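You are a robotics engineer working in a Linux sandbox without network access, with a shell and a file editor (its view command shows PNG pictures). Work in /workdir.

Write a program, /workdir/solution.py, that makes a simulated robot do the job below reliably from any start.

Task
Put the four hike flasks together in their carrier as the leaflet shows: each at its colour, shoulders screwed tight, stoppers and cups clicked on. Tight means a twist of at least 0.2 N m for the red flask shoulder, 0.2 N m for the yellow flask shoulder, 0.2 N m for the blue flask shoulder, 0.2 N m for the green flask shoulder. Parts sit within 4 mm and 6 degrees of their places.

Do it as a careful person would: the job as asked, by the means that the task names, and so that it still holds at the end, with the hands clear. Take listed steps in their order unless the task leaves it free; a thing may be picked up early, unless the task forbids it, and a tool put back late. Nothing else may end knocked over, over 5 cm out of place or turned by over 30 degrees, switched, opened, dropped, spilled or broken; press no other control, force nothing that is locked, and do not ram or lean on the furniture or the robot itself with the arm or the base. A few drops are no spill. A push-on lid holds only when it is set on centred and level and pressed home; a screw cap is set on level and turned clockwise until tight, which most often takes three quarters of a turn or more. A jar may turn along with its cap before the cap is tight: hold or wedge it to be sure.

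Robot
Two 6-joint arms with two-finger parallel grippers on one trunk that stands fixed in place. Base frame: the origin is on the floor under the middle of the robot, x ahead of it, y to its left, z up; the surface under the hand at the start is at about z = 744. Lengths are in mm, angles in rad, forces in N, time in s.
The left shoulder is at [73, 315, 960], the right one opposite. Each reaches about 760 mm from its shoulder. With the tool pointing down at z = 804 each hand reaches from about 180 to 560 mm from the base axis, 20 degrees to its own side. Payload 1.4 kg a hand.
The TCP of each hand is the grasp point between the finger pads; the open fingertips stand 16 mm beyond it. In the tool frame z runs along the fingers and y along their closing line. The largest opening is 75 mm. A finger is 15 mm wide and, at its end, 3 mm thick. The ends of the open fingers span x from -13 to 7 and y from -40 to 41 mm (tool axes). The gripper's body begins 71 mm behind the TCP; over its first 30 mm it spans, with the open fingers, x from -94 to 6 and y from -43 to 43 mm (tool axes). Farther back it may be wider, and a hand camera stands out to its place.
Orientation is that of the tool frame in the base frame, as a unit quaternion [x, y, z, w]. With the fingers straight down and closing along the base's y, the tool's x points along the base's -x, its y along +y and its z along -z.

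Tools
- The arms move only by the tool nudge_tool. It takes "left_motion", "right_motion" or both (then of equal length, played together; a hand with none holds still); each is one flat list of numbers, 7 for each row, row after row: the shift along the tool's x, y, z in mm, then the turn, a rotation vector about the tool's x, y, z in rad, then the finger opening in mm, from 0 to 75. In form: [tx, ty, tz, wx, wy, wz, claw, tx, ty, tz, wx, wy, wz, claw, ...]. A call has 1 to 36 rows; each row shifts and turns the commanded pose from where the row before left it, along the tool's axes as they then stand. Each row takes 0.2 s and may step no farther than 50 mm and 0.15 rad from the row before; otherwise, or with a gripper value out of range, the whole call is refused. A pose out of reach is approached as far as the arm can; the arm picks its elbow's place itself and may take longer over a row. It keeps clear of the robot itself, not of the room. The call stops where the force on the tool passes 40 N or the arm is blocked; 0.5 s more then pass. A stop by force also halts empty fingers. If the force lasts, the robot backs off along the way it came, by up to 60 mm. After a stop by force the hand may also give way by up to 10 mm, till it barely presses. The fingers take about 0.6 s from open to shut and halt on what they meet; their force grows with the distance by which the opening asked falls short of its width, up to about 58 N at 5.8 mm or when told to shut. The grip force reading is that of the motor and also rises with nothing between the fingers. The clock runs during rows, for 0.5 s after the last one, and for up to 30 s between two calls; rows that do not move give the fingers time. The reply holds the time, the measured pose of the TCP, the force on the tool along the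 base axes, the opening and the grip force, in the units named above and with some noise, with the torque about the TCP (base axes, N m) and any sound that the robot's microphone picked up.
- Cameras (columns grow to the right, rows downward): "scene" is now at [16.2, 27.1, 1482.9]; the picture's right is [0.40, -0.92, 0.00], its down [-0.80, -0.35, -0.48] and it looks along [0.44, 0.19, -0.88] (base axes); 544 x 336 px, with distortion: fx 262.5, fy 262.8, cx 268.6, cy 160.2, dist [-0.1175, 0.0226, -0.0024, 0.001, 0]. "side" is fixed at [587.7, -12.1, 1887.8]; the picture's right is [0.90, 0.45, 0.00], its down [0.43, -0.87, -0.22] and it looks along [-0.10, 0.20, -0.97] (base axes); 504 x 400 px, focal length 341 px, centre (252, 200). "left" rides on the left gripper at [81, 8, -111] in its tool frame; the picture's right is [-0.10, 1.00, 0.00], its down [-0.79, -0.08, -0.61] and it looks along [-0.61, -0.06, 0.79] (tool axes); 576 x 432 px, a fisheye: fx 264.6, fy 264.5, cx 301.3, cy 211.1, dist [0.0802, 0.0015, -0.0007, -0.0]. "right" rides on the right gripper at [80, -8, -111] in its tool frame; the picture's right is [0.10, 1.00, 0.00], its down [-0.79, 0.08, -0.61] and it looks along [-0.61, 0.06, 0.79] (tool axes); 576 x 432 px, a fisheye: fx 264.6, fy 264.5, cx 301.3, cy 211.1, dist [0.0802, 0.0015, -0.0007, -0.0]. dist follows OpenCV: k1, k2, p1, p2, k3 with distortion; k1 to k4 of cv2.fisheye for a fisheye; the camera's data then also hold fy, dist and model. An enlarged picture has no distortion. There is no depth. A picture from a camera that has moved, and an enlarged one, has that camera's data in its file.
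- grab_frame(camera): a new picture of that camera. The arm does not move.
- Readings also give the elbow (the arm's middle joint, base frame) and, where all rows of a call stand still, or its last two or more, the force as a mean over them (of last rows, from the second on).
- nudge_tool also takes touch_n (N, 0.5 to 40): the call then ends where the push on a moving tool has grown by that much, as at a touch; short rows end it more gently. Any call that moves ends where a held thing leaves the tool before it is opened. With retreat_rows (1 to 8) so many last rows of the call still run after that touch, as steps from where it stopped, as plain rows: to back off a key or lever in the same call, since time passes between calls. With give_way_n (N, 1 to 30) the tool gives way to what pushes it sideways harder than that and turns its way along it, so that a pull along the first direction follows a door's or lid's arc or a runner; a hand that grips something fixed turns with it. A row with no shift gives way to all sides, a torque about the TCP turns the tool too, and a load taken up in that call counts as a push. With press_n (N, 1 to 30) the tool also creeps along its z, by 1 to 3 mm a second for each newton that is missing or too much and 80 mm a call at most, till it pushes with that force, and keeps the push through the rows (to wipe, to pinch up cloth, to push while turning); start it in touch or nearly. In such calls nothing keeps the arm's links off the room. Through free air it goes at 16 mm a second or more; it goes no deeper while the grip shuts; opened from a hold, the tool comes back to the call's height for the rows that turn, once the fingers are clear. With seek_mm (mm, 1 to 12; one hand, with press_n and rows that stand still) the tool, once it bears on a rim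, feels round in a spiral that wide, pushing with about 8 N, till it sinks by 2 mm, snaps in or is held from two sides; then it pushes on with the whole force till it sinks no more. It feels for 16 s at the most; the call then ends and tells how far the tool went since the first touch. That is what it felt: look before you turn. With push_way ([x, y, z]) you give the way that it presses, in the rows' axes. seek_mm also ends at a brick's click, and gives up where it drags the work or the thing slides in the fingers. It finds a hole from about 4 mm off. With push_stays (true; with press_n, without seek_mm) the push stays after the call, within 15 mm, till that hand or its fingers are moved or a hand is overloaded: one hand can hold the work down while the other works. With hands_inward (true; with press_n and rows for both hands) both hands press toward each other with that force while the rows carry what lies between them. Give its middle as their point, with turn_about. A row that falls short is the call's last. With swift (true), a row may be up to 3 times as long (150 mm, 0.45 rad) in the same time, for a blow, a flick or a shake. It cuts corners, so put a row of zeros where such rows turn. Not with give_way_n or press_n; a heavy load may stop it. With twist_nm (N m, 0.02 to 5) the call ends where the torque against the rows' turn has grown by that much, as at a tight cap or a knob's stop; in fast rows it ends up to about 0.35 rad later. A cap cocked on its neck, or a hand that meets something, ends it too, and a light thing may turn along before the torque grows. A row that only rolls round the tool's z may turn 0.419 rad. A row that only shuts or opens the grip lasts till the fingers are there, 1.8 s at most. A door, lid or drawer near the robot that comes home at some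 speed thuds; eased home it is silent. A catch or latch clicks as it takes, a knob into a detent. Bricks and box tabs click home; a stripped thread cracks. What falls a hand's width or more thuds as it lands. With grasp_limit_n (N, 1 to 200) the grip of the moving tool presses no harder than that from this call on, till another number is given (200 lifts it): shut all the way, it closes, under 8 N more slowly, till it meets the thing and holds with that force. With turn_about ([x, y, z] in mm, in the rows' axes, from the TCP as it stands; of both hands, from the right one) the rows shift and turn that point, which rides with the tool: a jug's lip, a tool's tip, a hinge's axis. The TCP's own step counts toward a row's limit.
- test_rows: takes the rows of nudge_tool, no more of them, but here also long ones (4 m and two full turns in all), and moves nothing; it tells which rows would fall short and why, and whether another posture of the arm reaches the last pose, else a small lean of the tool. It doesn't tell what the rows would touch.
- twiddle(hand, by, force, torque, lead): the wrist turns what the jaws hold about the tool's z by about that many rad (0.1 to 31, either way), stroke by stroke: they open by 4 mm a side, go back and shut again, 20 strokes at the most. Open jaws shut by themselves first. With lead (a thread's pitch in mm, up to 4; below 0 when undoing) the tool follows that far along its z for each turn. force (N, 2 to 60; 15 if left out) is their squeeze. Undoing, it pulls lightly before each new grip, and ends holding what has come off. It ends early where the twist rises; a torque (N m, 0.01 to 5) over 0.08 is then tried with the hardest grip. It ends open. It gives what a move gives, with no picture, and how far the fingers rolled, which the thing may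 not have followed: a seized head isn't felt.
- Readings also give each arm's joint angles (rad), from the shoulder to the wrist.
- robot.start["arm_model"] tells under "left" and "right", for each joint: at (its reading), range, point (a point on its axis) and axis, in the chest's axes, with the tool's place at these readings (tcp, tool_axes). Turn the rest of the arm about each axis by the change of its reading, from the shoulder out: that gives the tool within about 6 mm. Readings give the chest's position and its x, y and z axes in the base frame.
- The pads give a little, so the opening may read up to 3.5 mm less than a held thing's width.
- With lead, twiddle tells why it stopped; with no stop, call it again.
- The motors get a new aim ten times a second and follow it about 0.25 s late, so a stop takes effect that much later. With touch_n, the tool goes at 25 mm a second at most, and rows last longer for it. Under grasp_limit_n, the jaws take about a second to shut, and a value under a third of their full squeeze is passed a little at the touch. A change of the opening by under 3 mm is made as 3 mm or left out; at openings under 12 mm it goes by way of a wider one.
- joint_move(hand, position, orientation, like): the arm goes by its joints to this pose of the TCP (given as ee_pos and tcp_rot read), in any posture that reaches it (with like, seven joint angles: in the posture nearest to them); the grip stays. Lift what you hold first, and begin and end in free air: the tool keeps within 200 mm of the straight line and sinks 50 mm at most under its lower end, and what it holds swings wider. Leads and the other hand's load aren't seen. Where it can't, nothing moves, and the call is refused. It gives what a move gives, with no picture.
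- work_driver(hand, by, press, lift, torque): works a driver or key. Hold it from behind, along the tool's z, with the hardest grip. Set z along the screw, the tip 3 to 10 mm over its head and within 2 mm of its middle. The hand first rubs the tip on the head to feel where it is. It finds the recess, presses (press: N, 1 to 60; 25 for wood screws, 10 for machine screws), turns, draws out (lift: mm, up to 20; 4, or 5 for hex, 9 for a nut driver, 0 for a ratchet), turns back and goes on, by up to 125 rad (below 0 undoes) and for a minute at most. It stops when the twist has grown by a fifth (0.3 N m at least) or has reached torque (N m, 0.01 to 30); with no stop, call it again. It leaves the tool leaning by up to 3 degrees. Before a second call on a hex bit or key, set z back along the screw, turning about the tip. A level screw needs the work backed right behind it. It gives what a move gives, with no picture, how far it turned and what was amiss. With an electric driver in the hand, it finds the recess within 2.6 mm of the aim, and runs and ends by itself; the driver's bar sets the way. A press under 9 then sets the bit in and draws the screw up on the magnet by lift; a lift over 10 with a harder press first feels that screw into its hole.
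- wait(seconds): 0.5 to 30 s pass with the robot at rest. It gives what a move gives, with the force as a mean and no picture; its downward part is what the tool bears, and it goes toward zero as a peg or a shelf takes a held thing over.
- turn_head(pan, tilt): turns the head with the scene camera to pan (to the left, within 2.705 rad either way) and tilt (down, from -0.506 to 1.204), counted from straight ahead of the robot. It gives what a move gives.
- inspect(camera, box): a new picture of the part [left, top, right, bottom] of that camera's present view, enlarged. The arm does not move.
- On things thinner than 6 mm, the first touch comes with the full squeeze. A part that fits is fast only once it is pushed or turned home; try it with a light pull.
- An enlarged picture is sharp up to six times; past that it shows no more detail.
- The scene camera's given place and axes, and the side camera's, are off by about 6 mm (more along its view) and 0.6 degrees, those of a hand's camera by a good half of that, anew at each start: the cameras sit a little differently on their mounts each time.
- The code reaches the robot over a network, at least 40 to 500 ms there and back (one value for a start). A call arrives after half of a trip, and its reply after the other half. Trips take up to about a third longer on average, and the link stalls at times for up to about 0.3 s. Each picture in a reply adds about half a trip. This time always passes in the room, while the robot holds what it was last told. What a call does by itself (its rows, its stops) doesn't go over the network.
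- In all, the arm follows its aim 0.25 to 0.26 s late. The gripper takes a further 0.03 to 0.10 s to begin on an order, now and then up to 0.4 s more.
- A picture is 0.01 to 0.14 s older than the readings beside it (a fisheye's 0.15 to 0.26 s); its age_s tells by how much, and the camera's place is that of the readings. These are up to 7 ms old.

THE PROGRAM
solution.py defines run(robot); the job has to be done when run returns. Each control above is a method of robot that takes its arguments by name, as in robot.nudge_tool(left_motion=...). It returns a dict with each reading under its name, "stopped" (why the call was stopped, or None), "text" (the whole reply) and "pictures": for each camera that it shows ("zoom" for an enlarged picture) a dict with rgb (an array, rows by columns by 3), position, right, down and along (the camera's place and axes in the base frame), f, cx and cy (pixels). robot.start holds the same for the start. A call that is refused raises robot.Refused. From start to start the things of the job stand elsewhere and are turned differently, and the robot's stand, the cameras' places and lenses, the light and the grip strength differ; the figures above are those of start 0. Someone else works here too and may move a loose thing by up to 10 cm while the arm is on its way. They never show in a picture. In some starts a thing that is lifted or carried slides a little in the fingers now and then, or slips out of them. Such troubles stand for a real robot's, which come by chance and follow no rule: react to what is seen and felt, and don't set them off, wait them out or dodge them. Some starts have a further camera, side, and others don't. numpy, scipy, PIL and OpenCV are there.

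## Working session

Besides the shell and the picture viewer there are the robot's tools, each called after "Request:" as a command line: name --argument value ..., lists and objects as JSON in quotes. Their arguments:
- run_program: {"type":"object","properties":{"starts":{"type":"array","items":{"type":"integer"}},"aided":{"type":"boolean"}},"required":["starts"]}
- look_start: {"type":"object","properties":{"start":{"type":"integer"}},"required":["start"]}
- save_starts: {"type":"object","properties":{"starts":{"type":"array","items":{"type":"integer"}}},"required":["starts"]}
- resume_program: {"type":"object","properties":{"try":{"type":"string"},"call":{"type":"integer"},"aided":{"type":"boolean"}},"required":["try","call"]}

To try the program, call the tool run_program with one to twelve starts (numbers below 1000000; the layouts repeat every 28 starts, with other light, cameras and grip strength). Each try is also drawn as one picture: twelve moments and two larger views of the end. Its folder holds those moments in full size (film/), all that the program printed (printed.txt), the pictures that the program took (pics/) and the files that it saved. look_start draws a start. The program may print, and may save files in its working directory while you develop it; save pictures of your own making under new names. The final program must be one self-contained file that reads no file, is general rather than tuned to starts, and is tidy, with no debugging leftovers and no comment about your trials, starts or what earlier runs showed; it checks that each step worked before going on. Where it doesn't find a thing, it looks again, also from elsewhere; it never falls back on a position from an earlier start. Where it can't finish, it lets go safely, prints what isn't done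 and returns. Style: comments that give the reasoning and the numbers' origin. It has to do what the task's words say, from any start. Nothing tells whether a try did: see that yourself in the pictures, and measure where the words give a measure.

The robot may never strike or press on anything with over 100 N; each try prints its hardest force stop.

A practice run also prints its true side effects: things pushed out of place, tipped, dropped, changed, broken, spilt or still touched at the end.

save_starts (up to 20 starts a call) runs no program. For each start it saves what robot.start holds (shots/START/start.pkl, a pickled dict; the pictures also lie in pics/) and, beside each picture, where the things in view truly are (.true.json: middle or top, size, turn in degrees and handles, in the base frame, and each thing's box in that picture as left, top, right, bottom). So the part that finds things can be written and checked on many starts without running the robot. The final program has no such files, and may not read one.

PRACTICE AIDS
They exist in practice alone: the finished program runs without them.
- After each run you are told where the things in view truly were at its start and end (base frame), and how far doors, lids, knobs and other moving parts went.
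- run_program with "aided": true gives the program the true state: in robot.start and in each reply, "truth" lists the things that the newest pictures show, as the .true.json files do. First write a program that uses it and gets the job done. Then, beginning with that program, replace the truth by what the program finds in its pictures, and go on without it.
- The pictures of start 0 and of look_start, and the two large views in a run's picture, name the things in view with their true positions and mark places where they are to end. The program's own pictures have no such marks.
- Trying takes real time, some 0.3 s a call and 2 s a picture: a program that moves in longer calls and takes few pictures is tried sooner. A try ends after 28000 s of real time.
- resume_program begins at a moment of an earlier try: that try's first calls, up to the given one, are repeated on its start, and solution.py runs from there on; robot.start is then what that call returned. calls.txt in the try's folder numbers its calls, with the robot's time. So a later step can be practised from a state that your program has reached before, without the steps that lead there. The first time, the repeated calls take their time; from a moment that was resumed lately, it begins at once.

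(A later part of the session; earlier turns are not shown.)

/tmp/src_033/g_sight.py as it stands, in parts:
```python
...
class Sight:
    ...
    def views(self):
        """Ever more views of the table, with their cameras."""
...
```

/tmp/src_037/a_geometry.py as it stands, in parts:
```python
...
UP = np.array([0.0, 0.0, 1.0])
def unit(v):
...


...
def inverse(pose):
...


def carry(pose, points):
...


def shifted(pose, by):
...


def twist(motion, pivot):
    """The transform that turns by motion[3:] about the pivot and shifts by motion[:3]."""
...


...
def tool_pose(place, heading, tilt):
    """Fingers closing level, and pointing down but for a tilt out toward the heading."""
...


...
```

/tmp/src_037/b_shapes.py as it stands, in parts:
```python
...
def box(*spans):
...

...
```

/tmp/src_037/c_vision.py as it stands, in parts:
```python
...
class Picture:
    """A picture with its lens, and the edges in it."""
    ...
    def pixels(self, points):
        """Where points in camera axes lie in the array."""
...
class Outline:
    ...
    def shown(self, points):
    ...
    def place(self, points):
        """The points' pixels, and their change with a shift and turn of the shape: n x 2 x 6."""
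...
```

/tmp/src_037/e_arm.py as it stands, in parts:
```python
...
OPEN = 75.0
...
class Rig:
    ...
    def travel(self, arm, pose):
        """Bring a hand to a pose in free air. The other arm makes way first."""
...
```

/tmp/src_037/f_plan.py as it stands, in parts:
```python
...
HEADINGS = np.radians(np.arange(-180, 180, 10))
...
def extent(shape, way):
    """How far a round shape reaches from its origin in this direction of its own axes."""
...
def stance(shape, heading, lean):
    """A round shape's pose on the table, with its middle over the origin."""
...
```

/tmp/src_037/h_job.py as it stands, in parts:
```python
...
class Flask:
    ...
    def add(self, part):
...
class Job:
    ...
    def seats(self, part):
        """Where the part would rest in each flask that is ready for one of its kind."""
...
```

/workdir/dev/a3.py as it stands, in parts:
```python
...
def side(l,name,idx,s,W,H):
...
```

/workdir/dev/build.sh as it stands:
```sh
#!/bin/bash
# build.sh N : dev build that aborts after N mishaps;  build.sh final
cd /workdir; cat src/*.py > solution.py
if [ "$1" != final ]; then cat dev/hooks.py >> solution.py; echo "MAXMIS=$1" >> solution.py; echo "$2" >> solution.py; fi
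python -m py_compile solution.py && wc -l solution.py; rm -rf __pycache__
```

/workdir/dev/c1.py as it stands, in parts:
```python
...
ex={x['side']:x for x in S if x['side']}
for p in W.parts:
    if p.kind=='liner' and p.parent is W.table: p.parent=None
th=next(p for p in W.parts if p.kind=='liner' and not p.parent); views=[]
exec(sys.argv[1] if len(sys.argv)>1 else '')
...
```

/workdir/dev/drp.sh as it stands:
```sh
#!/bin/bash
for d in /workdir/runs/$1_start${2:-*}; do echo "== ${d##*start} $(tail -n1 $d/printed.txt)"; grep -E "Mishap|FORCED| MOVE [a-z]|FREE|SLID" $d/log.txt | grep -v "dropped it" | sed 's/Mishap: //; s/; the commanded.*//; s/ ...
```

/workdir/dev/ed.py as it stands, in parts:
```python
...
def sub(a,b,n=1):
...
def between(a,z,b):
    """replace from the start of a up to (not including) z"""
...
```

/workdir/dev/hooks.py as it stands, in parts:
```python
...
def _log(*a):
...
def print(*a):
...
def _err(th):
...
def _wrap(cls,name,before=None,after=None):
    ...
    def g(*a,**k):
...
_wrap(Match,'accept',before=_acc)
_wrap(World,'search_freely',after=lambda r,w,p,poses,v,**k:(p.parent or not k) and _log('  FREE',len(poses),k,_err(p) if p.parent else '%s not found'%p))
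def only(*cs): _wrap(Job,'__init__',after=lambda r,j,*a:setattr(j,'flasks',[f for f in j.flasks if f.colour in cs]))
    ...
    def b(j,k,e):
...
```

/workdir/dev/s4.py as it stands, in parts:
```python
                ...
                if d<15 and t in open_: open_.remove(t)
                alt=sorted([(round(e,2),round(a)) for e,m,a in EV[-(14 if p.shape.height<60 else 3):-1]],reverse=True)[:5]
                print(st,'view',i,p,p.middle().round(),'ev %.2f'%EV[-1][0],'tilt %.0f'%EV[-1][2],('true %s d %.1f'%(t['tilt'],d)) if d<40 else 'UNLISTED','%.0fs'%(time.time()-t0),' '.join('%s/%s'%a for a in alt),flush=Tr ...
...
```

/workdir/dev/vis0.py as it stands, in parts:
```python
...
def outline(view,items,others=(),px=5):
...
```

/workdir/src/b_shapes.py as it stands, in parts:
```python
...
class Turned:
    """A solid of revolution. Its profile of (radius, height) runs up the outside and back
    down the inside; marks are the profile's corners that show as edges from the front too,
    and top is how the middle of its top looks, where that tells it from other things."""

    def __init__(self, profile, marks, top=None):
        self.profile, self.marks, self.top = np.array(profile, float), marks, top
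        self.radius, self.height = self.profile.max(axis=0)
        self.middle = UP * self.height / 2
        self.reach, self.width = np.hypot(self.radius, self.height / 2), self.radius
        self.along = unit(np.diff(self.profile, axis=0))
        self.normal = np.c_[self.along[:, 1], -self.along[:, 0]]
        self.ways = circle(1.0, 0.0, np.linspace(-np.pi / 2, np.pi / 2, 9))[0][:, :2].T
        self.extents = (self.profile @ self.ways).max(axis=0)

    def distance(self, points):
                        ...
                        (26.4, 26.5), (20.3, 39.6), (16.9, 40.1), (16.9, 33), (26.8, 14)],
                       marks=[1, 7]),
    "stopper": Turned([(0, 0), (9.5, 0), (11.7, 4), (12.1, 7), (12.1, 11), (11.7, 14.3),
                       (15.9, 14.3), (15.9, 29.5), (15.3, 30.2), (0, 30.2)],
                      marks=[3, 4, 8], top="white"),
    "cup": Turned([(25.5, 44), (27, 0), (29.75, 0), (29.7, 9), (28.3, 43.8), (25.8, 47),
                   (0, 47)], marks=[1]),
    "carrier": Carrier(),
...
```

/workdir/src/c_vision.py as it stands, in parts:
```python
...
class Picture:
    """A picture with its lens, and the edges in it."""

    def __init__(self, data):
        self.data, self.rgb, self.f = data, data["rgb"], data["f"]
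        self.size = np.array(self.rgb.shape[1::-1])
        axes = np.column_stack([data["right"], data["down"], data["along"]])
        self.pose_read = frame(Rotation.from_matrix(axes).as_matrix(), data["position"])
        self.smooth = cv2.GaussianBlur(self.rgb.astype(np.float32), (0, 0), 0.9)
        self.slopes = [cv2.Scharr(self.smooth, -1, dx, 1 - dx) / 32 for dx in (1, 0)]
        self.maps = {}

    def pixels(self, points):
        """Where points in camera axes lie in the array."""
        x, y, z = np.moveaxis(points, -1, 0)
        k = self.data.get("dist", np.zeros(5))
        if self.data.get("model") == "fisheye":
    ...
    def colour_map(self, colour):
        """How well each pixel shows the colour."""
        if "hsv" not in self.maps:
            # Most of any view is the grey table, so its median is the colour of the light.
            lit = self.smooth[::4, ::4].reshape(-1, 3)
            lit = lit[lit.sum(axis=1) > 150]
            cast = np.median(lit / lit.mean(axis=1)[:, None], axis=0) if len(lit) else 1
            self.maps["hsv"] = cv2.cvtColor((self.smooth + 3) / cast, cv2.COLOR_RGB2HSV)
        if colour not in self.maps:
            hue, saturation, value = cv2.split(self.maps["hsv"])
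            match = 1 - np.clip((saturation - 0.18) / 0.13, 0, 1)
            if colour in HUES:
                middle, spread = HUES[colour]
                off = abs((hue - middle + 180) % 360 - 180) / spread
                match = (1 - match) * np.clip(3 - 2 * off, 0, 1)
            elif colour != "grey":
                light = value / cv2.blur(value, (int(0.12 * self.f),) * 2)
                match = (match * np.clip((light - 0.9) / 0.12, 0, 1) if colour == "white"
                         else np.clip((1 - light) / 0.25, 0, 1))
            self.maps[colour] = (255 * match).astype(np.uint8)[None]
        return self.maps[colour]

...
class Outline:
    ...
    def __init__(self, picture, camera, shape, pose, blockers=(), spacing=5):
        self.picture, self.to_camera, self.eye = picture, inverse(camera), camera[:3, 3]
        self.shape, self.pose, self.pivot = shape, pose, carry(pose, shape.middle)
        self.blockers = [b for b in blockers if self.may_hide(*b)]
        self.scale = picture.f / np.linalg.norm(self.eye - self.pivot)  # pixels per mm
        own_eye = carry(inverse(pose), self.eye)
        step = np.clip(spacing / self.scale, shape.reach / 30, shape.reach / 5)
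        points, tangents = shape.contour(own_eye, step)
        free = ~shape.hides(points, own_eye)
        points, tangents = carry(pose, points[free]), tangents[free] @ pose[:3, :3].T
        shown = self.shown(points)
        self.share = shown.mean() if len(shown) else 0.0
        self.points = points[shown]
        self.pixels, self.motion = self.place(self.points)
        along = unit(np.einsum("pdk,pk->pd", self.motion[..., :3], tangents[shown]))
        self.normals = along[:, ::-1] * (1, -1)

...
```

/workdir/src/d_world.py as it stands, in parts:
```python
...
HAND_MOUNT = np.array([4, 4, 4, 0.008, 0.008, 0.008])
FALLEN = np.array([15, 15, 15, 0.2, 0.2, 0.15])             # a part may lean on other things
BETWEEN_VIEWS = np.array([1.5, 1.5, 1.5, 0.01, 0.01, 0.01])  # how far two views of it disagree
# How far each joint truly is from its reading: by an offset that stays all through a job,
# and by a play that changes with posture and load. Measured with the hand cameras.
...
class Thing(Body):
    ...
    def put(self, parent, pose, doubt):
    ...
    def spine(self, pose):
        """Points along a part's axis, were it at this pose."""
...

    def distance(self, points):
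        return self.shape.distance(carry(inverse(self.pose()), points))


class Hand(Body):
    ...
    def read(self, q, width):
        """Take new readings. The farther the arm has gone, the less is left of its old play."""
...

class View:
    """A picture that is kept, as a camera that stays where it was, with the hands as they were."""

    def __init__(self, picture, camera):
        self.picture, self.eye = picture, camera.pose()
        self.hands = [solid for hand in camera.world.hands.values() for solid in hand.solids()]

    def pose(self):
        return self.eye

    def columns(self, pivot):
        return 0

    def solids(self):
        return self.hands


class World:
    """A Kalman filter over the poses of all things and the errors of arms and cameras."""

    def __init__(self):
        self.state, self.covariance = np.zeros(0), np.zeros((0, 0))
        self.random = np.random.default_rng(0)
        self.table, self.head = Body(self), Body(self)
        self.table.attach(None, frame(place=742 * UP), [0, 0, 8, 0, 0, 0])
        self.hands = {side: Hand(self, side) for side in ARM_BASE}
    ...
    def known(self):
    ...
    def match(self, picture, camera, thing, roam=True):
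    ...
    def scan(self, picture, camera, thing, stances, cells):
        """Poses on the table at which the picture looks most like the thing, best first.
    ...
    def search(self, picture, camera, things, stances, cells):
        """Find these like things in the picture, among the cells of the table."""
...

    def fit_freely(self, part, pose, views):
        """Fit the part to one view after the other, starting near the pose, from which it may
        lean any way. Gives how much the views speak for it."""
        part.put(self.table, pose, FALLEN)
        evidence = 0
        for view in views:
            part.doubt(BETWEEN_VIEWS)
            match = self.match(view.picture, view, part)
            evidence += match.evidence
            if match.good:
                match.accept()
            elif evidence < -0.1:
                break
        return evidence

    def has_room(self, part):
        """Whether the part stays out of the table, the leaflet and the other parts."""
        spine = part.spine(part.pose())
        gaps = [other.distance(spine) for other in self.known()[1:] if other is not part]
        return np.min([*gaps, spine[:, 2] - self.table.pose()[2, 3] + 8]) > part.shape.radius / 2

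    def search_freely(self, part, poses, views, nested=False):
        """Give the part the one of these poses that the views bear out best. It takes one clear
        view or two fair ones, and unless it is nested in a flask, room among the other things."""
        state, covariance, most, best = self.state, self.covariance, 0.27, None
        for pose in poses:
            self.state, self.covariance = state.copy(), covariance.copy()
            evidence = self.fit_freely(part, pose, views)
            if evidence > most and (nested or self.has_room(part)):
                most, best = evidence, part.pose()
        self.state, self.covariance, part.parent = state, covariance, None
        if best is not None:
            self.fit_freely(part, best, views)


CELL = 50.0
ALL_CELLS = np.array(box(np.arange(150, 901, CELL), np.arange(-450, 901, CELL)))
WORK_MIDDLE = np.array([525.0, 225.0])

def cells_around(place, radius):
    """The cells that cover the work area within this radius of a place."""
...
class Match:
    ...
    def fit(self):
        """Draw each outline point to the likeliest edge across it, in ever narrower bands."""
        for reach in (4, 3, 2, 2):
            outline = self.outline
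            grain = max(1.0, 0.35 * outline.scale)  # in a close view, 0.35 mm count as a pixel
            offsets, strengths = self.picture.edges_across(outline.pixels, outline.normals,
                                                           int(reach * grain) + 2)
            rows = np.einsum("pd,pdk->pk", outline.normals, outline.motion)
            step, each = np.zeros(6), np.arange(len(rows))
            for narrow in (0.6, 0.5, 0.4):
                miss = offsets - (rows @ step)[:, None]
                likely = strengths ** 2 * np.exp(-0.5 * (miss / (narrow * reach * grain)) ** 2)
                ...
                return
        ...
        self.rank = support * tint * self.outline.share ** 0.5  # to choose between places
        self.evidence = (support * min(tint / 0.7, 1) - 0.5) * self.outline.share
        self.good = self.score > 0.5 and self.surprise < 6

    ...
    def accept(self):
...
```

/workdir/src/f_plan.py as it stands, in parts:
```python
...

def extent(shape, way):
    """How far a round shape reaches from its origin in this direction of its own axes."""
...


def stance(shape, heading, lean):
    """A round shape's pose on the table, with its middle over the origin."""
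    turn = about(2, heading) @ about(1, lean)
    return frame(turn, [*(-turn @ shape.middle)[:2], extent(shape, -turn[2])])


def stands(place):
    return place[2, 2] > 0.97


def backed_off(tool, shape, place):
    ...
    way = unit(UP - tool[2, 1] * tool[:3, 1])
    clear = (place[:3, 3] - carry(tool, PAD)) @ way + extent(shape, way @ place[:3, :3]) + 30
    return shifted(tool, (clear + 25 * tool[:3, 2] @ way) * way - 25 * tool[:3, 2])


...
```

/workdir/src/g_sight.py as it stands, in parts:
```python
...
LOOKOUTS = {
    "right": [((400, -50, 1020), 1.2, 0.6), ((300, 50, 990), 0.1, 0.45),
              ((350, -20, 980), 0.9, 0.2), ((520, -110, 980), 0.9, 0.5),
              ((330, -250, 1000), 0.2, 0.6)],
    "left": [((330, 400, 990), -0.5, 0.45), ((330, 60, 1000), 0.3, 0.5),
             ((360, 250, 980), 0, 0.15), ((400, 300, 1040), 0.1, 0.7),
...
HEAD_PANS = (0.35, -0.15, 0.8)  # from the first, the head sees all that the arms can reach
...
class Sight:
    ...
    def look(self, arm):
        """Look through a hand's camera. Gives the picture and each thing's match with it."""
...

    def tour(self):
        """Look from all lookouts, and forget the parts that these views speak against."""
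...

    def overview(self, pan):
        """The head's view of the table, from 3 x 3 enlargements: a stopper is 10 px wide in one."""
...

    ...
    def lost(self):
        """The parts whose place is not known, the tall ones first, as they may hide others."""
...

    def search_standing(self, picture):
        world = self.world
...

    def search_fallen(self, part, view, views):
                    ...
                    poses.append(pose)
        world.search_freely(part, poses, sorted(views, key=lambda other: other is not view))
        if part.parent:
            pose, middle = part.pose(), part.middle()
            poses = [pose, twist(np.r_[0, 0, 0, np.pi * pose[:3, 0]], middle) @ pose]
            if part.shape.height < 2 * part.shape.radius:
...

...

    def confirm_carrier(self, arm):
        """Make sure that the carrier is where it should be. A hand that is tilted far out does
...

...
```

View /tmp/m.png

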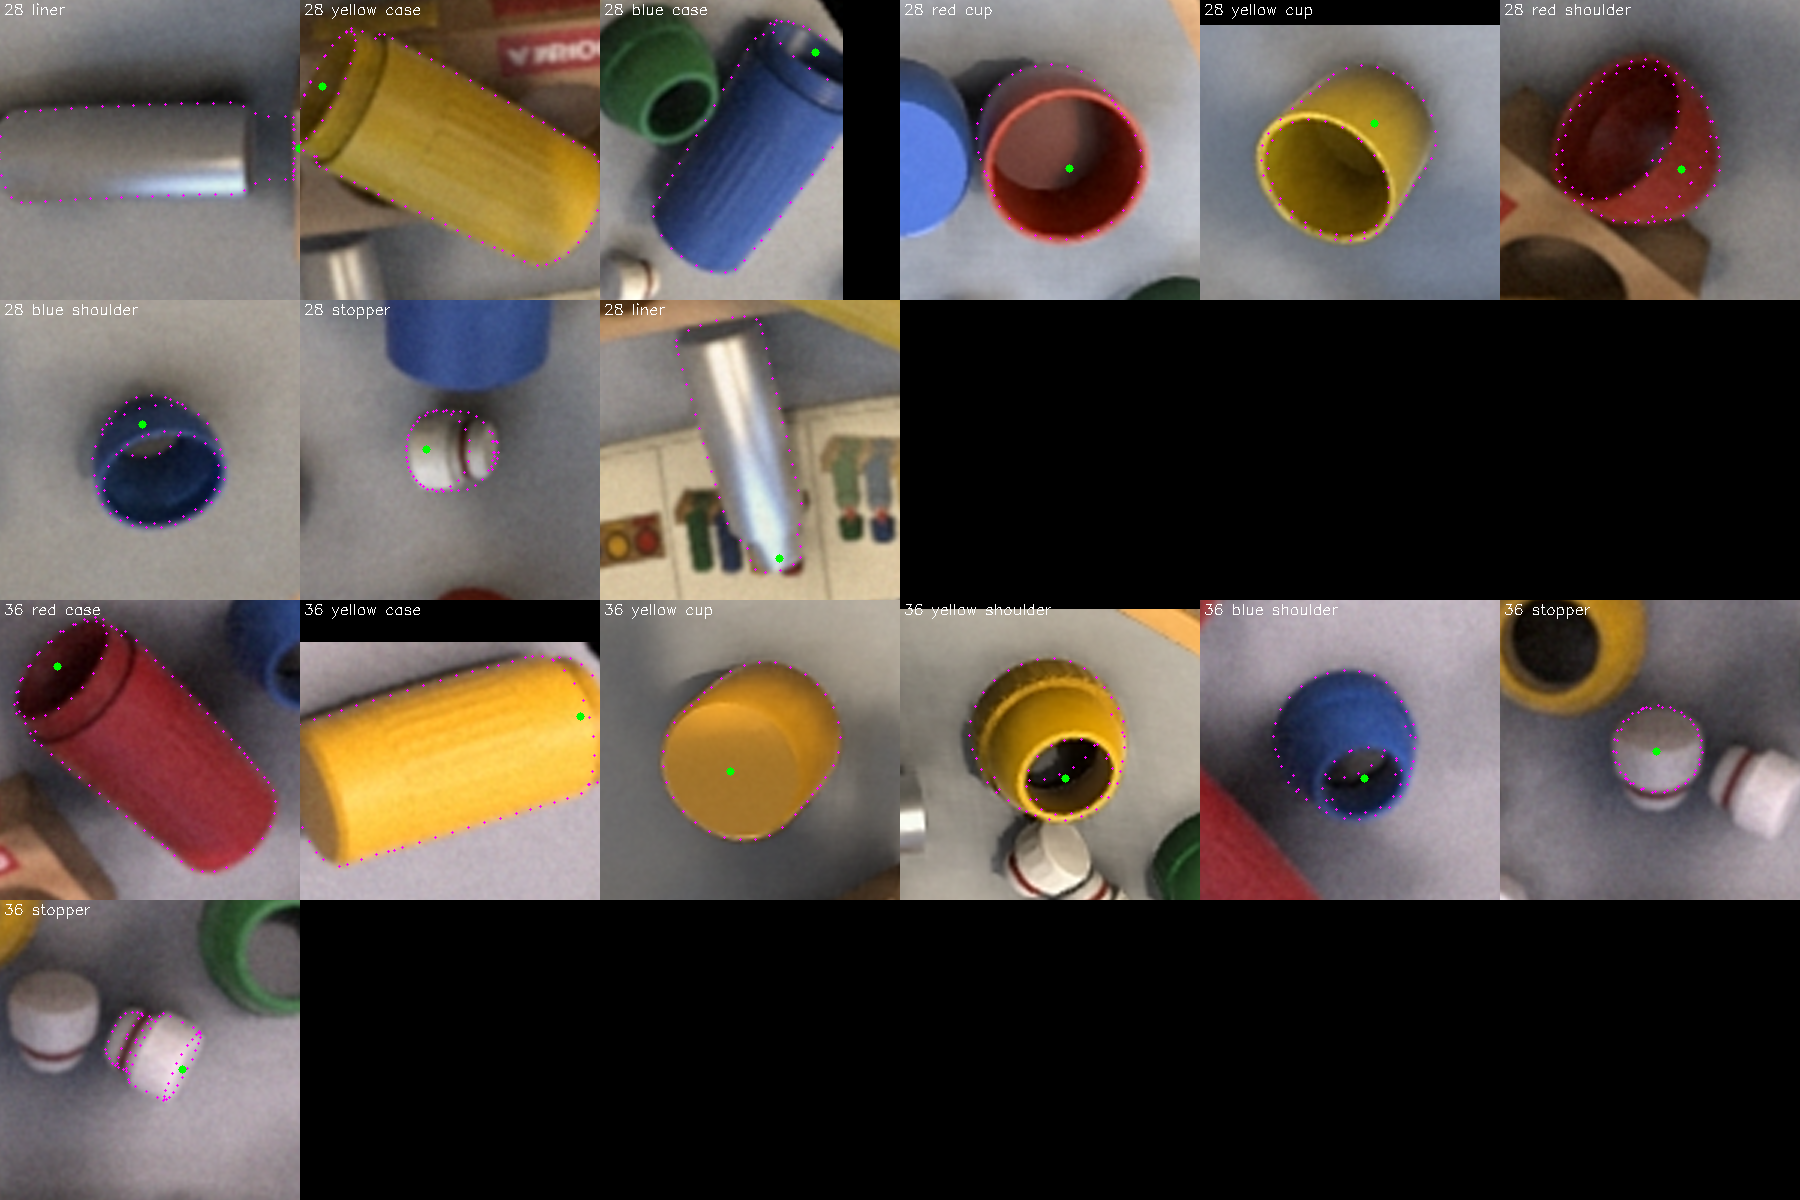

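View /tmp/m2.png

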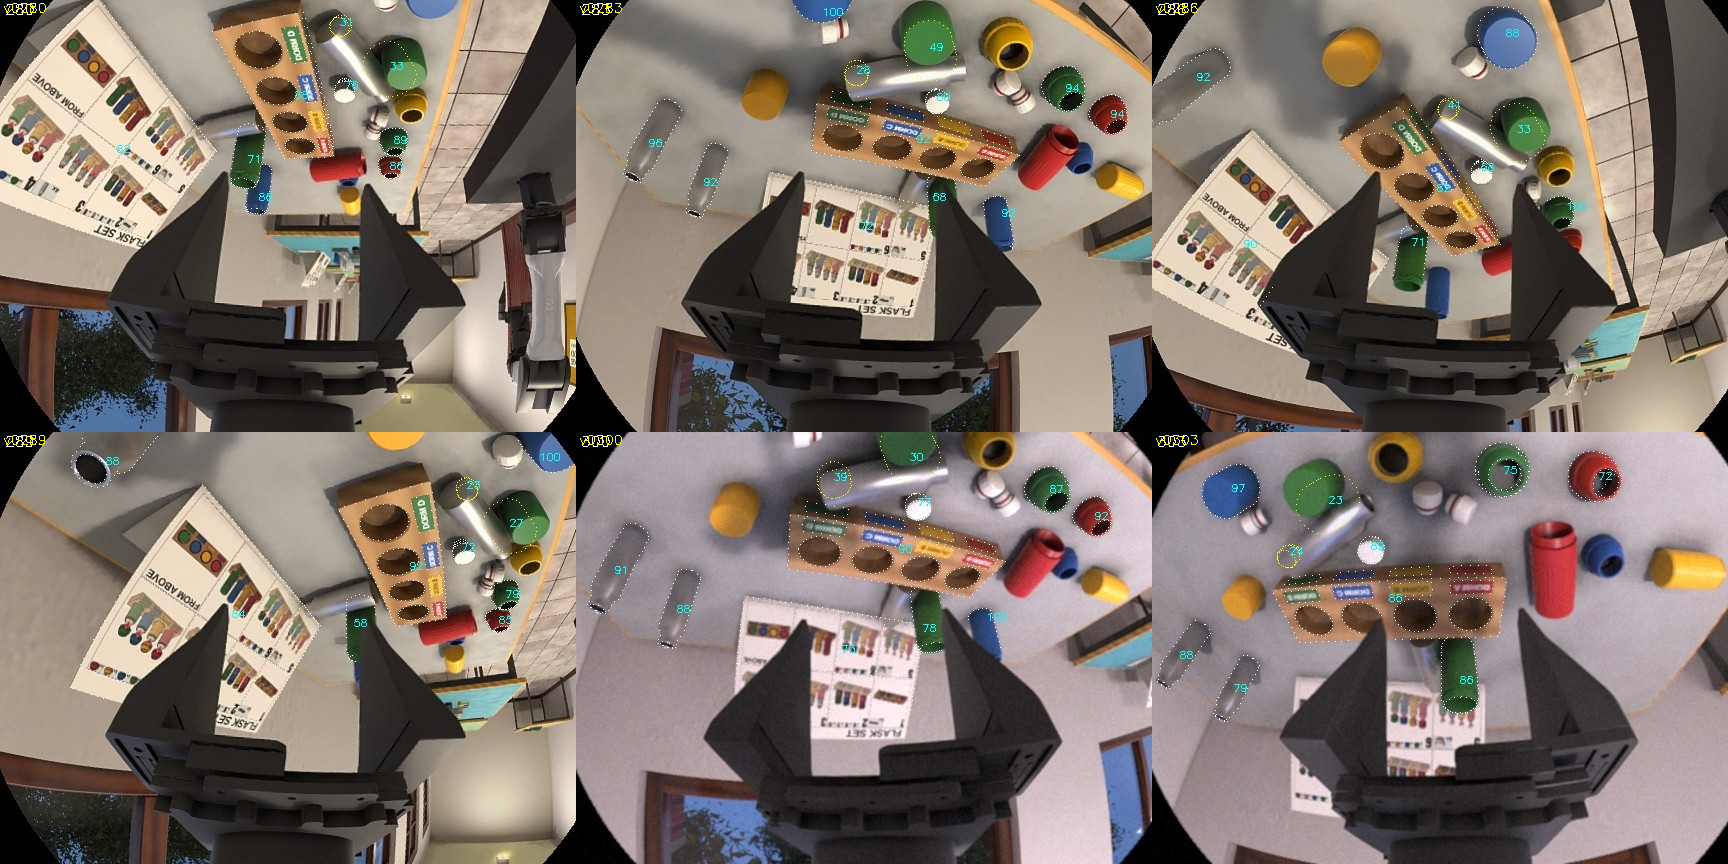

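```bash
cd /workdir && python - <<'E'
exec(open('dev/ed.py').read())
sub('''        self.points = points[shown]
''','''        self.length = shown.sum() * step / (5.5 * shape.reach)  # about 1 for a whole silhouette
        self.points = points[shown]
''')
sub("- 0.5) * self.outline.share","- 0.5) * self.outline.length")
between("    def has_room(self, part):","    def search_freely(",'''    def has_room(self, part):
        """Whether the part stays out of the table, the leaflet and the other parts."""
        pose = part.pose()
        return pose[2, 3] - part.shape.extent(-pose[2, :3]) > self.table.pose()[2, 3] - 8 and all(
            other.distance(part.spine(pose)).min() > part.shape.radius / 2
            for other in self.known() if other not in (part, self.carrier))

''')
between("def extent(shape, way):","def stance(","")
sub("extent(shape, -turn[2])","shape.extent(-turn[2])")
sub("extent(shape, way @ place[:3, :3])","shape.extent(way @ place[:3, :3])")
sub('''    def distance(self, points):
        """How far points are from the shape's convex hull."""
''','''    def extent(self, way):
        """How far the shape reaches from its origin in this direction."""
        return np.max(self.profile @ (np.linalg.norm(way[:2]), way[2]))

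    def distance(self, points):
        """How far points are from the shape's convex hull."""
''')
between("            poses = [pose, twist(np.r_[0, 0, 0, np.pi","            world.search_freely(part, poses, sorted(\n",'''            poses = [twist(np.r_[along * part.shape.height * pose[:3, 2], turn * pose[:3, 0]],
                           middle) @ pose for along, turn in box((0, -0.17, 0.17), (0, np.pi))]
            if part.shape.height < 2 * part.shape.radius:
                poses += [shifted(pose, middle - carry(pose, part.shape.middle))
                          for pose in stances]
''')
s=open('dev/s4.py').read()
s=s.replace("    open_=[","""    for p in W.parts:
        if p.parent and sum(W.match(v.picture,v,p).evidence for v in views[1:])<-.2: p.parent=None; print(st,'forgot',p)
    open_=[""").replace("(14 if p.shape.height<60 else 3)","(27 if p.shape.height<60 else 7)")
s=s.replace("reverse=True)[:5]","reverse=True); alt=[a for k,a in enumerate(alt) if all(abs(a[1]-b[1])>15 or p.shape.height>60 and abs(a[0]-b[0])>.2 for b in alt[:k])][:4]")
open('dev/s4.py','w').write(s)
E
(NV=3 python dev/s4.py 28 > /tmp/a.txt 2>&1 & NV=3 python dev/s4.py 36 > /tmp/b.txt 2>&1; wait; cat /tmp/a.txt /tmp/b.txt)
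```

```text
28 view 0 liner [493. -70. 769.] ev 2.67 tilt 88 true 90 d 1.7 26s 2.44/90 1.73/90 1.02/90 -0.2/88
28 view 0 yellow case [473. 257. 815.] ev 5.63 tilt 89 true 89 d 2.5 31s 5.57/89 4.92/88 3.79/91
28 view 0 blue case [289. 447. 776.] ev 2.71 tilt 89 true 90 d 4.1 26s 2.82/89 1.33/94 -0.19/140
28 view 0 red cup [296.  24. 769.] ev 4.33 tilt 176 true 180 d 3.7 25s 4.49/176 3.33/8 1.44/80 -0.23/159
28 view 0 yellow cup [ 356. -151.  767.] ev 5.37 tilt 180 true 180 d 2.5 25s 5.48/180 3.23/4 2.06/89 1.62/70
28 view 0 red shoulder [475. 386. 770.] ev 4.47 tilt 117 true 115 d 3.1 30s 4.14/117 2.9/95 1.9/52 1.75/171
28 view 0 blue shoulder [319. 706. 765.] ev 2.25 tilt 179 true 180 d 4.8 25s 2.25/179 1.56/93 1.35/48 0.95/116
28 view 0 stopper [417. 477. 742.] ev -0.15 tilt 38 true 90 d 23.0 29s 2.46/39 2.35/157 0.92/99 -0.3/68
28 view 1 liner [634. 191. 798.] ev 1.94 tilt 58 true 61 d 2.7 28s 1.76/58 1.45/50 0.68/116 0.26/113
28 MISSED [('flask stopper', [405.0, 475.0, 761.0], 90), ('flask stopper', [502.0, 234.0, 767.0], 180)] still lost ['stopper']
36 forgot stopper
36 forgot green cup
36 view 0 liner [370.  89. 764.] ev 1.33 tilt 92 true 90 d 10.3 26s 1.53/92 -0.12/88
36 view 0 red case [456. 381. 773.] ev 6.17 tilt 89 true 90 d 6.6 29s 6.14/89 5.14/88 3.1/92
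36 view 0 yellow case [455. 620. 773.] ev 4.38 tilt 87 true 90 d 5.2 26s 4.31/87 3.65/88
36 view 0 yellow cup [439. -66. 717.] ev 4.77 tilt 156 UNLISTED 26s 5.64/177 5.25/1 5.1/155 2.77/63
36 view 0 green cup [312.  99. 764.] ev -0.13 tilt 176 UNLISTED 28s 4.15/176 3.79/1 1.85/78 1.55/104
36 view 0 yellow shoulder [300. 198. 763.] ev 4.87 tilt 2 true 0 d 5.2 29s 5.02/2 1.56/158 1.0/119 0.87/80
36 view 0 blue shoulder [444. 462. 761.] ev 3.30 tilt 3 true 0 d 6.0 28s 3.42/4 1.02/135 0.31/59 0.05/40
36 view 0 stopper [348. 228. 755.] ev 3.07 tilt 17 true 72 d 11.7 33s 3.44/17 2.96/35 2.38/168 2.25/73
36 view 0 stopper [370. 261. 762.] ev 1.45 tilt 67 true 70 d 4.0 31s 1.9/6 1.86/66 0.86/168 -0.6/129
36 view 2 stopper [334.  -0. 756.] ev 1.83 tilt 75 UNLISTED 18s 2.12/75 1.34/23 0.62/164 -0.11/103
36 MISSED [('flask liner', [645.0, 186.0, 767.0], 90), ('red flask cup', [265.0, -378.0, 27.0], 180), ('yellow flask cup', [448.0, -94.0, 767.0], 0)] still lost ['liner', 'red cup']
```

```bash
cd /workdir && ls runs/00[2-9]_start0/pics/*zoom.json | head -400 | xargs grep -l . | python -c "
import sys,json
seen=set()
for f in sys.stdin:
    d=json.load(open(f.strip())); k=round(d['position'][2]/300)
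    if (k,f[:9]) not in seen:
        seen.add((k,f[:9])); from PIL import Image; print(f.strip(),Image.open(f.strip()[:-4]+'png').size,d)
" | cut -c1-420 | head -8; grep -h inspect runs/00[2-5]_start0/calls.txt | awk 'NR%12==1' | cut -c1-120 | head
```

```text
runs/002_start0/pics/001_zoom.json (544, 333) {'position': [16.2, 27.1, 1482.9], 'right': [0.3999, -0.9165, 0.0], 'down': [-0.8041, -0.3509, -0.4798], 'along': [0.4398, 0.1919, -0.8774], 'f': 799.3, 'cx': 145.3, 'cy': 517.0, 'age_s': 0.032}
runs/002_start0/pics/002_zoom.json (504, 400) {'position': [587.7, -12.1, 1887.8], 'right': [0.8955, 0.445, 0.0], 'down': [0.4338, -0.8729, -0.2231], 'along': [-0.0993, 0.1998, -0.9748], 'f': 853.6, 'cx': 19.5, 'cy': 125.0, 'age_s': 0.087}
runs/003_start0/pics/027_zoom.json (576, 576) {'position': [302.8, 546.5, 1035.1], 'right': [-0.4811, 0.8763, 0.0259], 'down': [0.5013, 0.2507, 0.8282], 'along': [0.7192, 0.4115, -0.5598], 'f': 686.0, 'cx': 291.8, 'cy': 451.3, 'age_s': 0.178}
runs/003_start0/pics/040_zoom.json (544, 333) {'position': [16.2, 27.1, 1482.9], 'right': [0.3999, -0.9166, 0.0], 'down': [-0.8041, -0.3509, -0.4798], 'along': [0.4398, 0.1919, -0.8774], 'f': 1273.5, 'cx': 240.4, 'cy': 294.6, 'age_s': 0.031}
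runs/004_start0/pics/006_zoom.json (544, 333) {'position': [24.1, 23.9, 1489.3], 'right': [0.3234, -0.9463, 0.0], 'down': [-0.7861, -0.2686, -0.5567], 'along': [0.5268, 0.18, -0.8307], 'f': 1179.4, 'cx': 279.6, 'cy': 180.5, 'age_s': 0.03}
runs/004_start0/pics/150_zoom.json (576, 576) {'position': [352.6, 163.4, 1063.0], 'right': [-0.231, 0.973, -0.0034], 'down': [0.5817, 0.1409, 0.8011], 'along': [0.7799, 0.183, -0.5985], 'f': 260.3, 'cx': 290.6, 'cy': 387.0, 'age_s': 0.184}
runs/007_start0/pics/006_zoom.json (576, 576) {'position': [135.9, -196.0, 872.7], 'right': [-0.3538, 0.9327, -0.0697], 'down': [0.0764, 0.1031, 0.9917], 'along': [0.9322, 0.3456, -0.1078], 'f': 895.3, 'cx': 726.5, 'cy': 772.7, 'age_s': 0.241}
runs/008_start0/pics/005_zoom.json (576, 576) {'position': [312.7, -237.7, 1085.2], 'right': [-0.8671, 0.4938, -0.066], 'down': [-0.0408, 0.0615, 0.9972], 'along': [0.4965, 0.8674, -0.0332], 'f': 988.9, 'cx': -195.6, 'cy': 128.1, 'age_s': 0.246}
1 0.1 s inspect
7 11.5 s inspect
19 15.8 s inspect
```

```bash
cd /workdir && python - <<'E'
exec(open('dev/ed.py').read())
between("    def fit_freely(self, part, pose, views):","\n\nCELL = 50.0",'''    def fit_views(self, part, views):
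        """Fit the part to one view after the other. Gives how much they speak for it."""
        evidence = 0
        for view in views:
            match = self.match(view.picture, view, part)
            evidence += match.evidence
            if match.good:
                match.accept()
            elif evidence < -0.1:
                break
        return evidence

    def has_room(self, part):
        """Whether the part stays out of the table, the leaflet and the other parts."""
        pose = part.pose()
        return pose[2, 3] - part.shape.extent(-pose[2, :3]) > self.table.pose()[2, 3] - 8 and all(
            other.distance(part.spine(pose)).min() > part.shape.radius / 2
            for other in self.known() if other not in (part, self.carrier))

    def judge(self, part, guesses, views):
        """Put the part by the one of these guesses (pose and doubt) that the views bear out best.
        It takes one clear view or two fair ones. That a part leans on something is less likely
        than that it rests on the table, and such a fit has more freedom, so it counts less."""
        state, covariance, most = self.state, self.covariance, 0.27
        best = state, covariance, None, part.local, part.pivot
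        for pose, doubt in guesses:
            self.state, self.covariance = state.copy(), covariance.copy()
            part.put(self.table, pose, doubt)
            evidence = self.fit_views(part, views) * (0.8 if doubt is LEANING else 1)
            if evidence > most and (doubt is IN_MOUTH or self.has_room(part)):
                most = evidence
                best = self.state, self.covariance, self.table, part.local, part.pivot
        self.state, self.covariance, part.parent, part.local, part.pivot = best
''')
between("FALLEN = np.array","# How far each joint truly",'''KEPT_VIEW = np.array([1.5, 1.5, 1.5, 0.003, 0.003, 0.003])
RESTING = np.array([12, 12, 1, 0, 0, 0.2])                  # a fallen part, on the table,
LEANING = np.array([15, 15, 15, 0.2, 0.2, 0.15])            # against other things
IN_MOUTH = np.array([3, 3, 8, 0.1, 0.1, 0])                 # or in a flask
''')
between("class View:","class World:",'''class View:
    """A picture that is kept, as a camera that stays where it was, with the hands as they were."""

    def __init__(self, picture, camera):
        self.picture, self.eye = picture, camera.pose()
        self.hands = [solid for hand in camera.world.hands.values() for solid in hand.solids()]

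    def pose(self):
        return self.eye

    def columns(self, pivot):
        return 0

    def solids(self):
        return self.hands


''')
sub("KEPT_VIEW = np.array([1.5, 1.5, 1.5, 0.003, 0.003, 0.003])","BETWEEN_VIEWS = np.array([1.5, 1.5, 1, 0.005, 0.005, 0.01])  # how far two kept views disagree")
sub('''        for view in views:
            match = self.match(view.picture, view, part)
''','''        for view in views:
            part.doubt(BETWEEN_VIEWS)
            match = self.match(view.picture, view, part)
''')
sub('''    and top is how the middle of its top looks, where that tells it from other things."""

    def __init__(self, profile, marks, top=None):
        self.profile, self.marks, self.top = np.array(profile, float), marks, top
''','''    top is how the middle of its top looks, where that tells it from other things, and leans
    are the angles from upright, in degrees, at which it can lie on its side."""

    def __init__(self, profile, marks, top=None, leans=(90,)):
        self.profile, self.marks, self.top = np.array(profile, float), marks, top
        self.leans = np.radians(leans)
''')
sub("marks=[1, 7]),","marks=[1, 7], leans=(90, 115)),")
sub('marks=[3, 4, 8], top="white"),','marks=[3, 4, 8], top="white", leans=(90, 70)),')
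sub("(0, 47)], marks=[1]),","(0, 47)], marks=[1], leans=(92,)),")
# the colour of the light
sub('''    def __init__(self, data):
        self.data, self.rgb''','''    def __init__(self, data, whole=None):
        self.data, self.rgb''')
sub('"""A picture with its lens, and the edges in it."""','"""A picture with its lens, and the edges in it. It may be an enlarged part of a whole one."""')
sub('''        self.maps = {}
''','''        self.maps = {}
        # Most of any whole view is the grey table, so its median is the colour of the light.
        lit = (whole or self).smooth[::4, ::4].reshape(-1, 3)
        lit = lit[lit.sum(axis=1) > 150]
        self.cast = np.median(lit / lit.mean(axis=1)[:, None], axis=0) if len(lit) else 1
''')
between("            # Most of any view is the grey table","        if colour not in self.maps:",'''            self.maps["hsv"] = cv2.cvtColor((self.smooth + 3) / self.cast, cv2.COLOR_RGB2HSV)
''')
between("    def tour(self):","    def overview(self, pan):",'''    def lookouts(self):
        """Look from each lookout in turn, and yield the arm, its picture and the matches."""
        for arm in self.rig.arms:
            for lookout in LOOKOUTS[arm.side]:
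                self.rig.travel(arm, tool_pose(*lookout))
                picture, matches = self.look(arm)
                fingers = self.world.match(picture, arm.hand.camera, arm.hand.gripper)
                if fingers.good and arm.opening == OPEN:
                    fingers.accept()
                if arm.hand.camera in self.calibrated:
                    yield arm, picture, matches

    def tour(self):
        """The views from all lookouts. The parts that they speak against are forgotten."""
        views, evidence = [], Counter()
        for arm, picture, matches in self.lookouts():
            views.append(View(picture, arm.hand.camera))
            evidence.update({thing: match.evidence for thing, match in matches.items()})
        for part in self.world.parts:
            if part.parent is self.world.table and evidence[part] < -0.2:
                part.parent = None
        return views

    def close_ups(self, place):
        """Views of a place from the lookouts, nearest first, enlarged three times."""
        views = []
        for arm, whole, _ in self.lookouts():
            seen, half = carry(inverse(arm.hand.camera.pose()), place), whole.size / 6
            if unit(seen)[2] > 0.65:  # farther aside, an enlargement is stretched too much
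                centre = np.clip(whole.pixels(seen), half, whole.size - half)
                close = self.picture(arm.side, [*centre - half, *centre + half])
                views.append(View(Picture(close, whole), arm.hand.camera))
        return sorted(views, key=lambda view: np.linalg.norm(view.eye[:3, 3] - place))

''')
between("    def search_standing(self, picture):","    def confirm_carrier(self, arm):",'''    def search_landmarks(self, picture):
        """Search the head's view for the carrier and the leaflet, as far as they are lost."""
        world = self.world
        # The search takes long for a thing that may be turned, so begin in the likeliest area.
        for cells in (cells_around(WORK_MIDDLE, 200), ALL_CELLS):
            if not world.carrier.parent:
                self.search(picture, world.head, [world.carrier], cells)
        if world.carrier.parent and not world.leaflet.parent:
            behind = world.carrier.middle() + (200, 0, 0)
            self.search(picture, world.head, [world.leaflet], cells_around(behind, 150))

    def search_fallen(self, part, view, views):
        """Search one view for a lost part, in any pose on the table or on the carrier, and let
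        all views judge the likeliest poses."""
        world, poses = self.world, []
        for height, cells, count in ((0, ALL_CELLS, 16),
                                     (30, cells_around(world.carrier.middle(), 180), 24)):
            raised = [shifted(pose, height * UP) for pose in stances(part.shape, [np.pi / 2])]
            for pose in world.scan(view.picture, view, part, raised, cells):
                if len(poses) < count and not any(
                        np.allclose(carry(pose - other, part.shape.middle), 0, atol=15)
                        and abs(pose[:3, 2] @ other[:3, 2]) > 0.85 for other in poses):
                    poses.append(pose)
        world.judge(part, box(poses, [LEANING]), sorted(views, key=lambda other: other is not view))

    def examine(self, part):
        """From afar, the ends of a part look alike. Close-ups tell which is where."""
        pose, middle, shape = part.pose(), part.middle(), part.shape
        guesses = [(twist(np.r_[along * shape.height * pose[:3, 2], turn * pose[:3, 0]], middle)
                    @ pose, LEANING) for along, turn in box((0, -0.17, 0.17), (0, np.pi))]
        guesses += [(shifted(resting, [*middle[:2], self.world.table.pose()[2, 3]]), RESTING)
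                    for resting in stances(shape, shape.leans)]
        part.parent = None
        self.world.judge(part, guesses, self.close_ups(middle))

    def find_lost(self, seats, untouched=False):
        """Look for all things whose place is not known, from ever more views. Untouched parts
        stand upright. The function seats gives a part's poses in flasks that it may fall into."""
        world, views = self.world, []
        for pan in HEAD_PANS:
            picture = self.overview(pan)
            self.search_landmarks(picture)
            if not world.carrier.parent:
                continue
            if not self.lost():
                return
            if untouched:
                self.search(picture, world.head, self.lost(), ALL_CELLS)
            fresh = [View(picture, world.head)] + ([] if views else self.tour())
            views += fresh
            for part in self.lost():
                world.judge(part, box(seats(part), [IN_MOUTH]), views)
            for view, part in box(fresh, self.lost()):
                if not part.parent:
                    self.search_fallen(part, view, views)
                    if part.parent:
                        self.examine(part)
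            if not self.lost():
                return

''')
sub('''def stands(place):''','''def stances(shape, leans):
    """Upright, upside down, and lying at these leans toward every second heading."""
    return [stance(shape, *way) for way in [(0, 0), (0, np.pi), *box(HEADINGS[::2], leans)]]


def stands(place):''')
s=open('dev/hooks.py').read()
i=s.index("_wrap(World,'search_freely'"); j=s.index("\n",i)
s=s[:i]+'''_EV=[]
_wrap(World,'fit_views',after=lambda e,w,p,v:_EV.append((round(e,2),round(np.degrees(np.arccos(np.clip(p.pose()[2,2],-1,1)))),p.pose()[:3,2])))
def _judge(r,w,p,g,v):
    A=sorted(_EV,key=lambda a:-a[0]); A=[a for k,a in enumerate(A) if all(a[2]@b[2]<.95 for b in A[:k])][:3]; _EV.clear()
    if p.parent or g and g[0][1] is not IN_MOUTH: _log('  FREE',len(g),len(v),_err(p) if p.parent else '%s not found'%p,*['%s/%s'%a[:2] for a in A] if p.parent else '')
    if g and g[-1][1] is RESTING:
        pickle.dump(dict(snap=_SNAP[-1],part=w.parts.index(p),guesses=g,views=[(x.picture.data,x.picture.cast,x.eye,[P for _,P in x.hands]) for x in v]),open('close%04d.pkl'%_S['n'],'wb'))
_wrap(World,'judge',after=_judge)'''+s[j:]
open('dev/hooks.py','w').write(s)
E
sed -i 's/cut -c1-100/cut -c1-130/' dev/drp.sh
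dev/build.sh 14 "only('yellow'); drops(case=1,liner=1,shoulder=1,stopper=1,cup=1); SEED=3"
```

```text
2138 solution.py
```

Request:
run_program --starts '[0,3]' --aided true

```text
start 0: the program ran to its end; ended at 4219 s after 1835 calls; force stops 0; side effects: none; picture: runs/038_start0/film.png
truly, at the start (base frame, mm): flask carrier middle [492.0, 189.0, 764.0], turned -88.0 degrees; red flask case middle [518.0, 518.0, 807.0], turned 1.0 degrees; flask liner middle [502.0, -258.0, 817.0], turned 17.0 degrees; yellow flask case middle [533.0, 414.0, 807.0], turned 107.0 degrees; flask liner middle [607.0, 141.0, 817.0], turned 63.0 degrees; blue flask case middle [328.0, 557.0, 807.0], turned -89.0 degrees; flask liner middle [491.0, -172.0, 817.0], turned -16.0 degrees; green flask case middle [625.0, 663.0, 807.0], turned 148.0 degrees; flask liner middle [509.0, -71.0, 817.0], turned -71.0 degrees; red flask shoulder middle [311.0, 469.0, 764.0], turned -5.0 degrees; flask stopper middle [426.0, 406.0, 759.0], turned 69.0 degrees; red flask cup middle [332.0, -217.0, 768.0], turned -93.0 degrees; yellow flask shoulder middle [275.0, 269.0, 764.0], turned 17.0 degrees; flask stopper middle [365.0, 265.0, 759.0], turned -75.0 degrees; yellow flask cup middle [307.0, -98.0, 768.0], turned 30.0 degrees; blue flask shoulder middle [236.0, 580.0, 764.0], turned -11.0 degrees
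truly, at the end (base frame, mm): flask carrier middle [492.0, 189.0, 764.0], turned -88.0 degrees; red flask case middle [518.0, 518.0, 807.0], turned 1.0 degrees; flask liner middle [502.0, -258.0, 817.0], turned 17.0 degrees; yellow flask case middle [500.0, 230.0, 814.0], turned -7.0 degrees; flask liner middle [500.0, 230.0, 829.0], turned -174.0 degrees; blue flask case middle [328.0, 557.0, 807.0], turned -89.0 degrees; flask liner middle [491.0, -172.0, 817.0], turned -16.0 degrees; green flask case middle [625.0, 663.0, 807.0], turned 148.0 degrees; flask liner middle [509.0, -71.0, 817.0], turned -71.0 degrees; red flask shoulder middle [311.0, 469.0, 764.0], turned -5.0 degrees; flask stopper middle [426.0, 406.0, 759.0], turned 69.0 degrees; red flask cup middle [332.0, -222.0, 768.0], turned -94.0 degrees; yellow flask shoulder middle [500.0, 230.0, 885.0], turned -56.0 degrees; flask stopper middle [500.0, 230.0, 904.0], turned 139.0 degrees; yellow flask cup middle [388.0, -192.0, 779.0], turned 53.0 degrees; blue flask shoulder middle [236.0, 580.0, 764.0], turned -11.0 degrees
[4] mishaps 12 real 3680

start 3: the program ran to its end; ended at 4178 s after 1934 calls; force stops 0; side effects: none; picture: runs/038_start3/film.png
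truly, at the start (base frame, mm): flask carrier middle [477.0, 232.0, 760.0], turned -96.0 degrees; red flask case middle [462.0, 704.0, 802.0], turned -84.0 degrees; flask liner middle [596.0, 123.0, 813.0], turned -50.0 degrees; yellow flask case middle [606.0, 231.0, 802.0], turned -140.0 degrees; flask liner middle [517.0, -139.0, 813.0], turned -43.0 degrees; blue flask case middle [449.0, 574.0, 802.0], turned 100.0 degrees; flask liner middle [445.0, -41.0, 813.0], turned 139.0 degrees; green flask case middle [511.0, 452.0, 802.0], turned -122.0 degrees; flask liner middle [468.0, -243.0, 813.0], turned -54.0 degrees; red flask shoulder middle [354.0, 490.0, 760.0], turned -99.0 degrees; flask stopper middle [389.0, 333.0, 755.0], turned -89.0 degrees; red flask cup middle [295.0, -231.0, 763.0], turned 0.0 degrees; yellow flask shoulder middle [315.0, 302.0, 760.0], turned -166.0 degrees; flask stopper middle [307.0, 223.0, 755.0], turned -75.0 degrees; yellow flask cup middle [358.0, -88.0, 763.0], turned -93.0 degrees; blue flask shoulder middle [352.0, 588.0, 760.0], turned 4.0 degrees
truly, at the end (base frame, mm): flask carrier middle [477.0, 232.0, 760.0], turned -96.0 degrees; red flask case middle [462.0, 704.0, 802.0], turned -84.0 degrees; flask liner middle [605.0, 229.0, 763.0], turned -95.0 degrees; yellow flask case middle [491.0, 271.0, 809.0], turned -122.0 degrees; flask liner middle [517.0, -139.0, 813.0], turned -43.0 degrees; blue flask case middle [449.0, 574.0, 802.0], turned 100.0 degrees; flask liner middle [358.0, 54.0, 763.0], turned 43.0 degrees; green flask case middle [511.0, 452.0, 802.0], turned -122.0 degrees; flask liner middle [468.0, -243.0, 813.0], turned -54.0 degrees; red flask shoulder middle [354.0, 490.0, 760.0],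 turned -99.0 degrees; flask stopper middle [395.0, 341.0, 755.0], turned -80.0 degrees; red flask cup middle [295.0, -231.0, 763.0], turned 0.0 degrees; yellow flask shoulder middle [305.0, 309.0, 760.0], turned -161.0 degrees; flask stopper middle [307.0, 223.0, 755.0], turned -75.0 degrees; yellow flask cup middle [358.0, -88.0, 763.0], turned -93.0 degrees; blue flask shoulder middle [352.0, 588.0, 760.0], turned 4.0 degrees
[1] mishaps 8 real 3721
```

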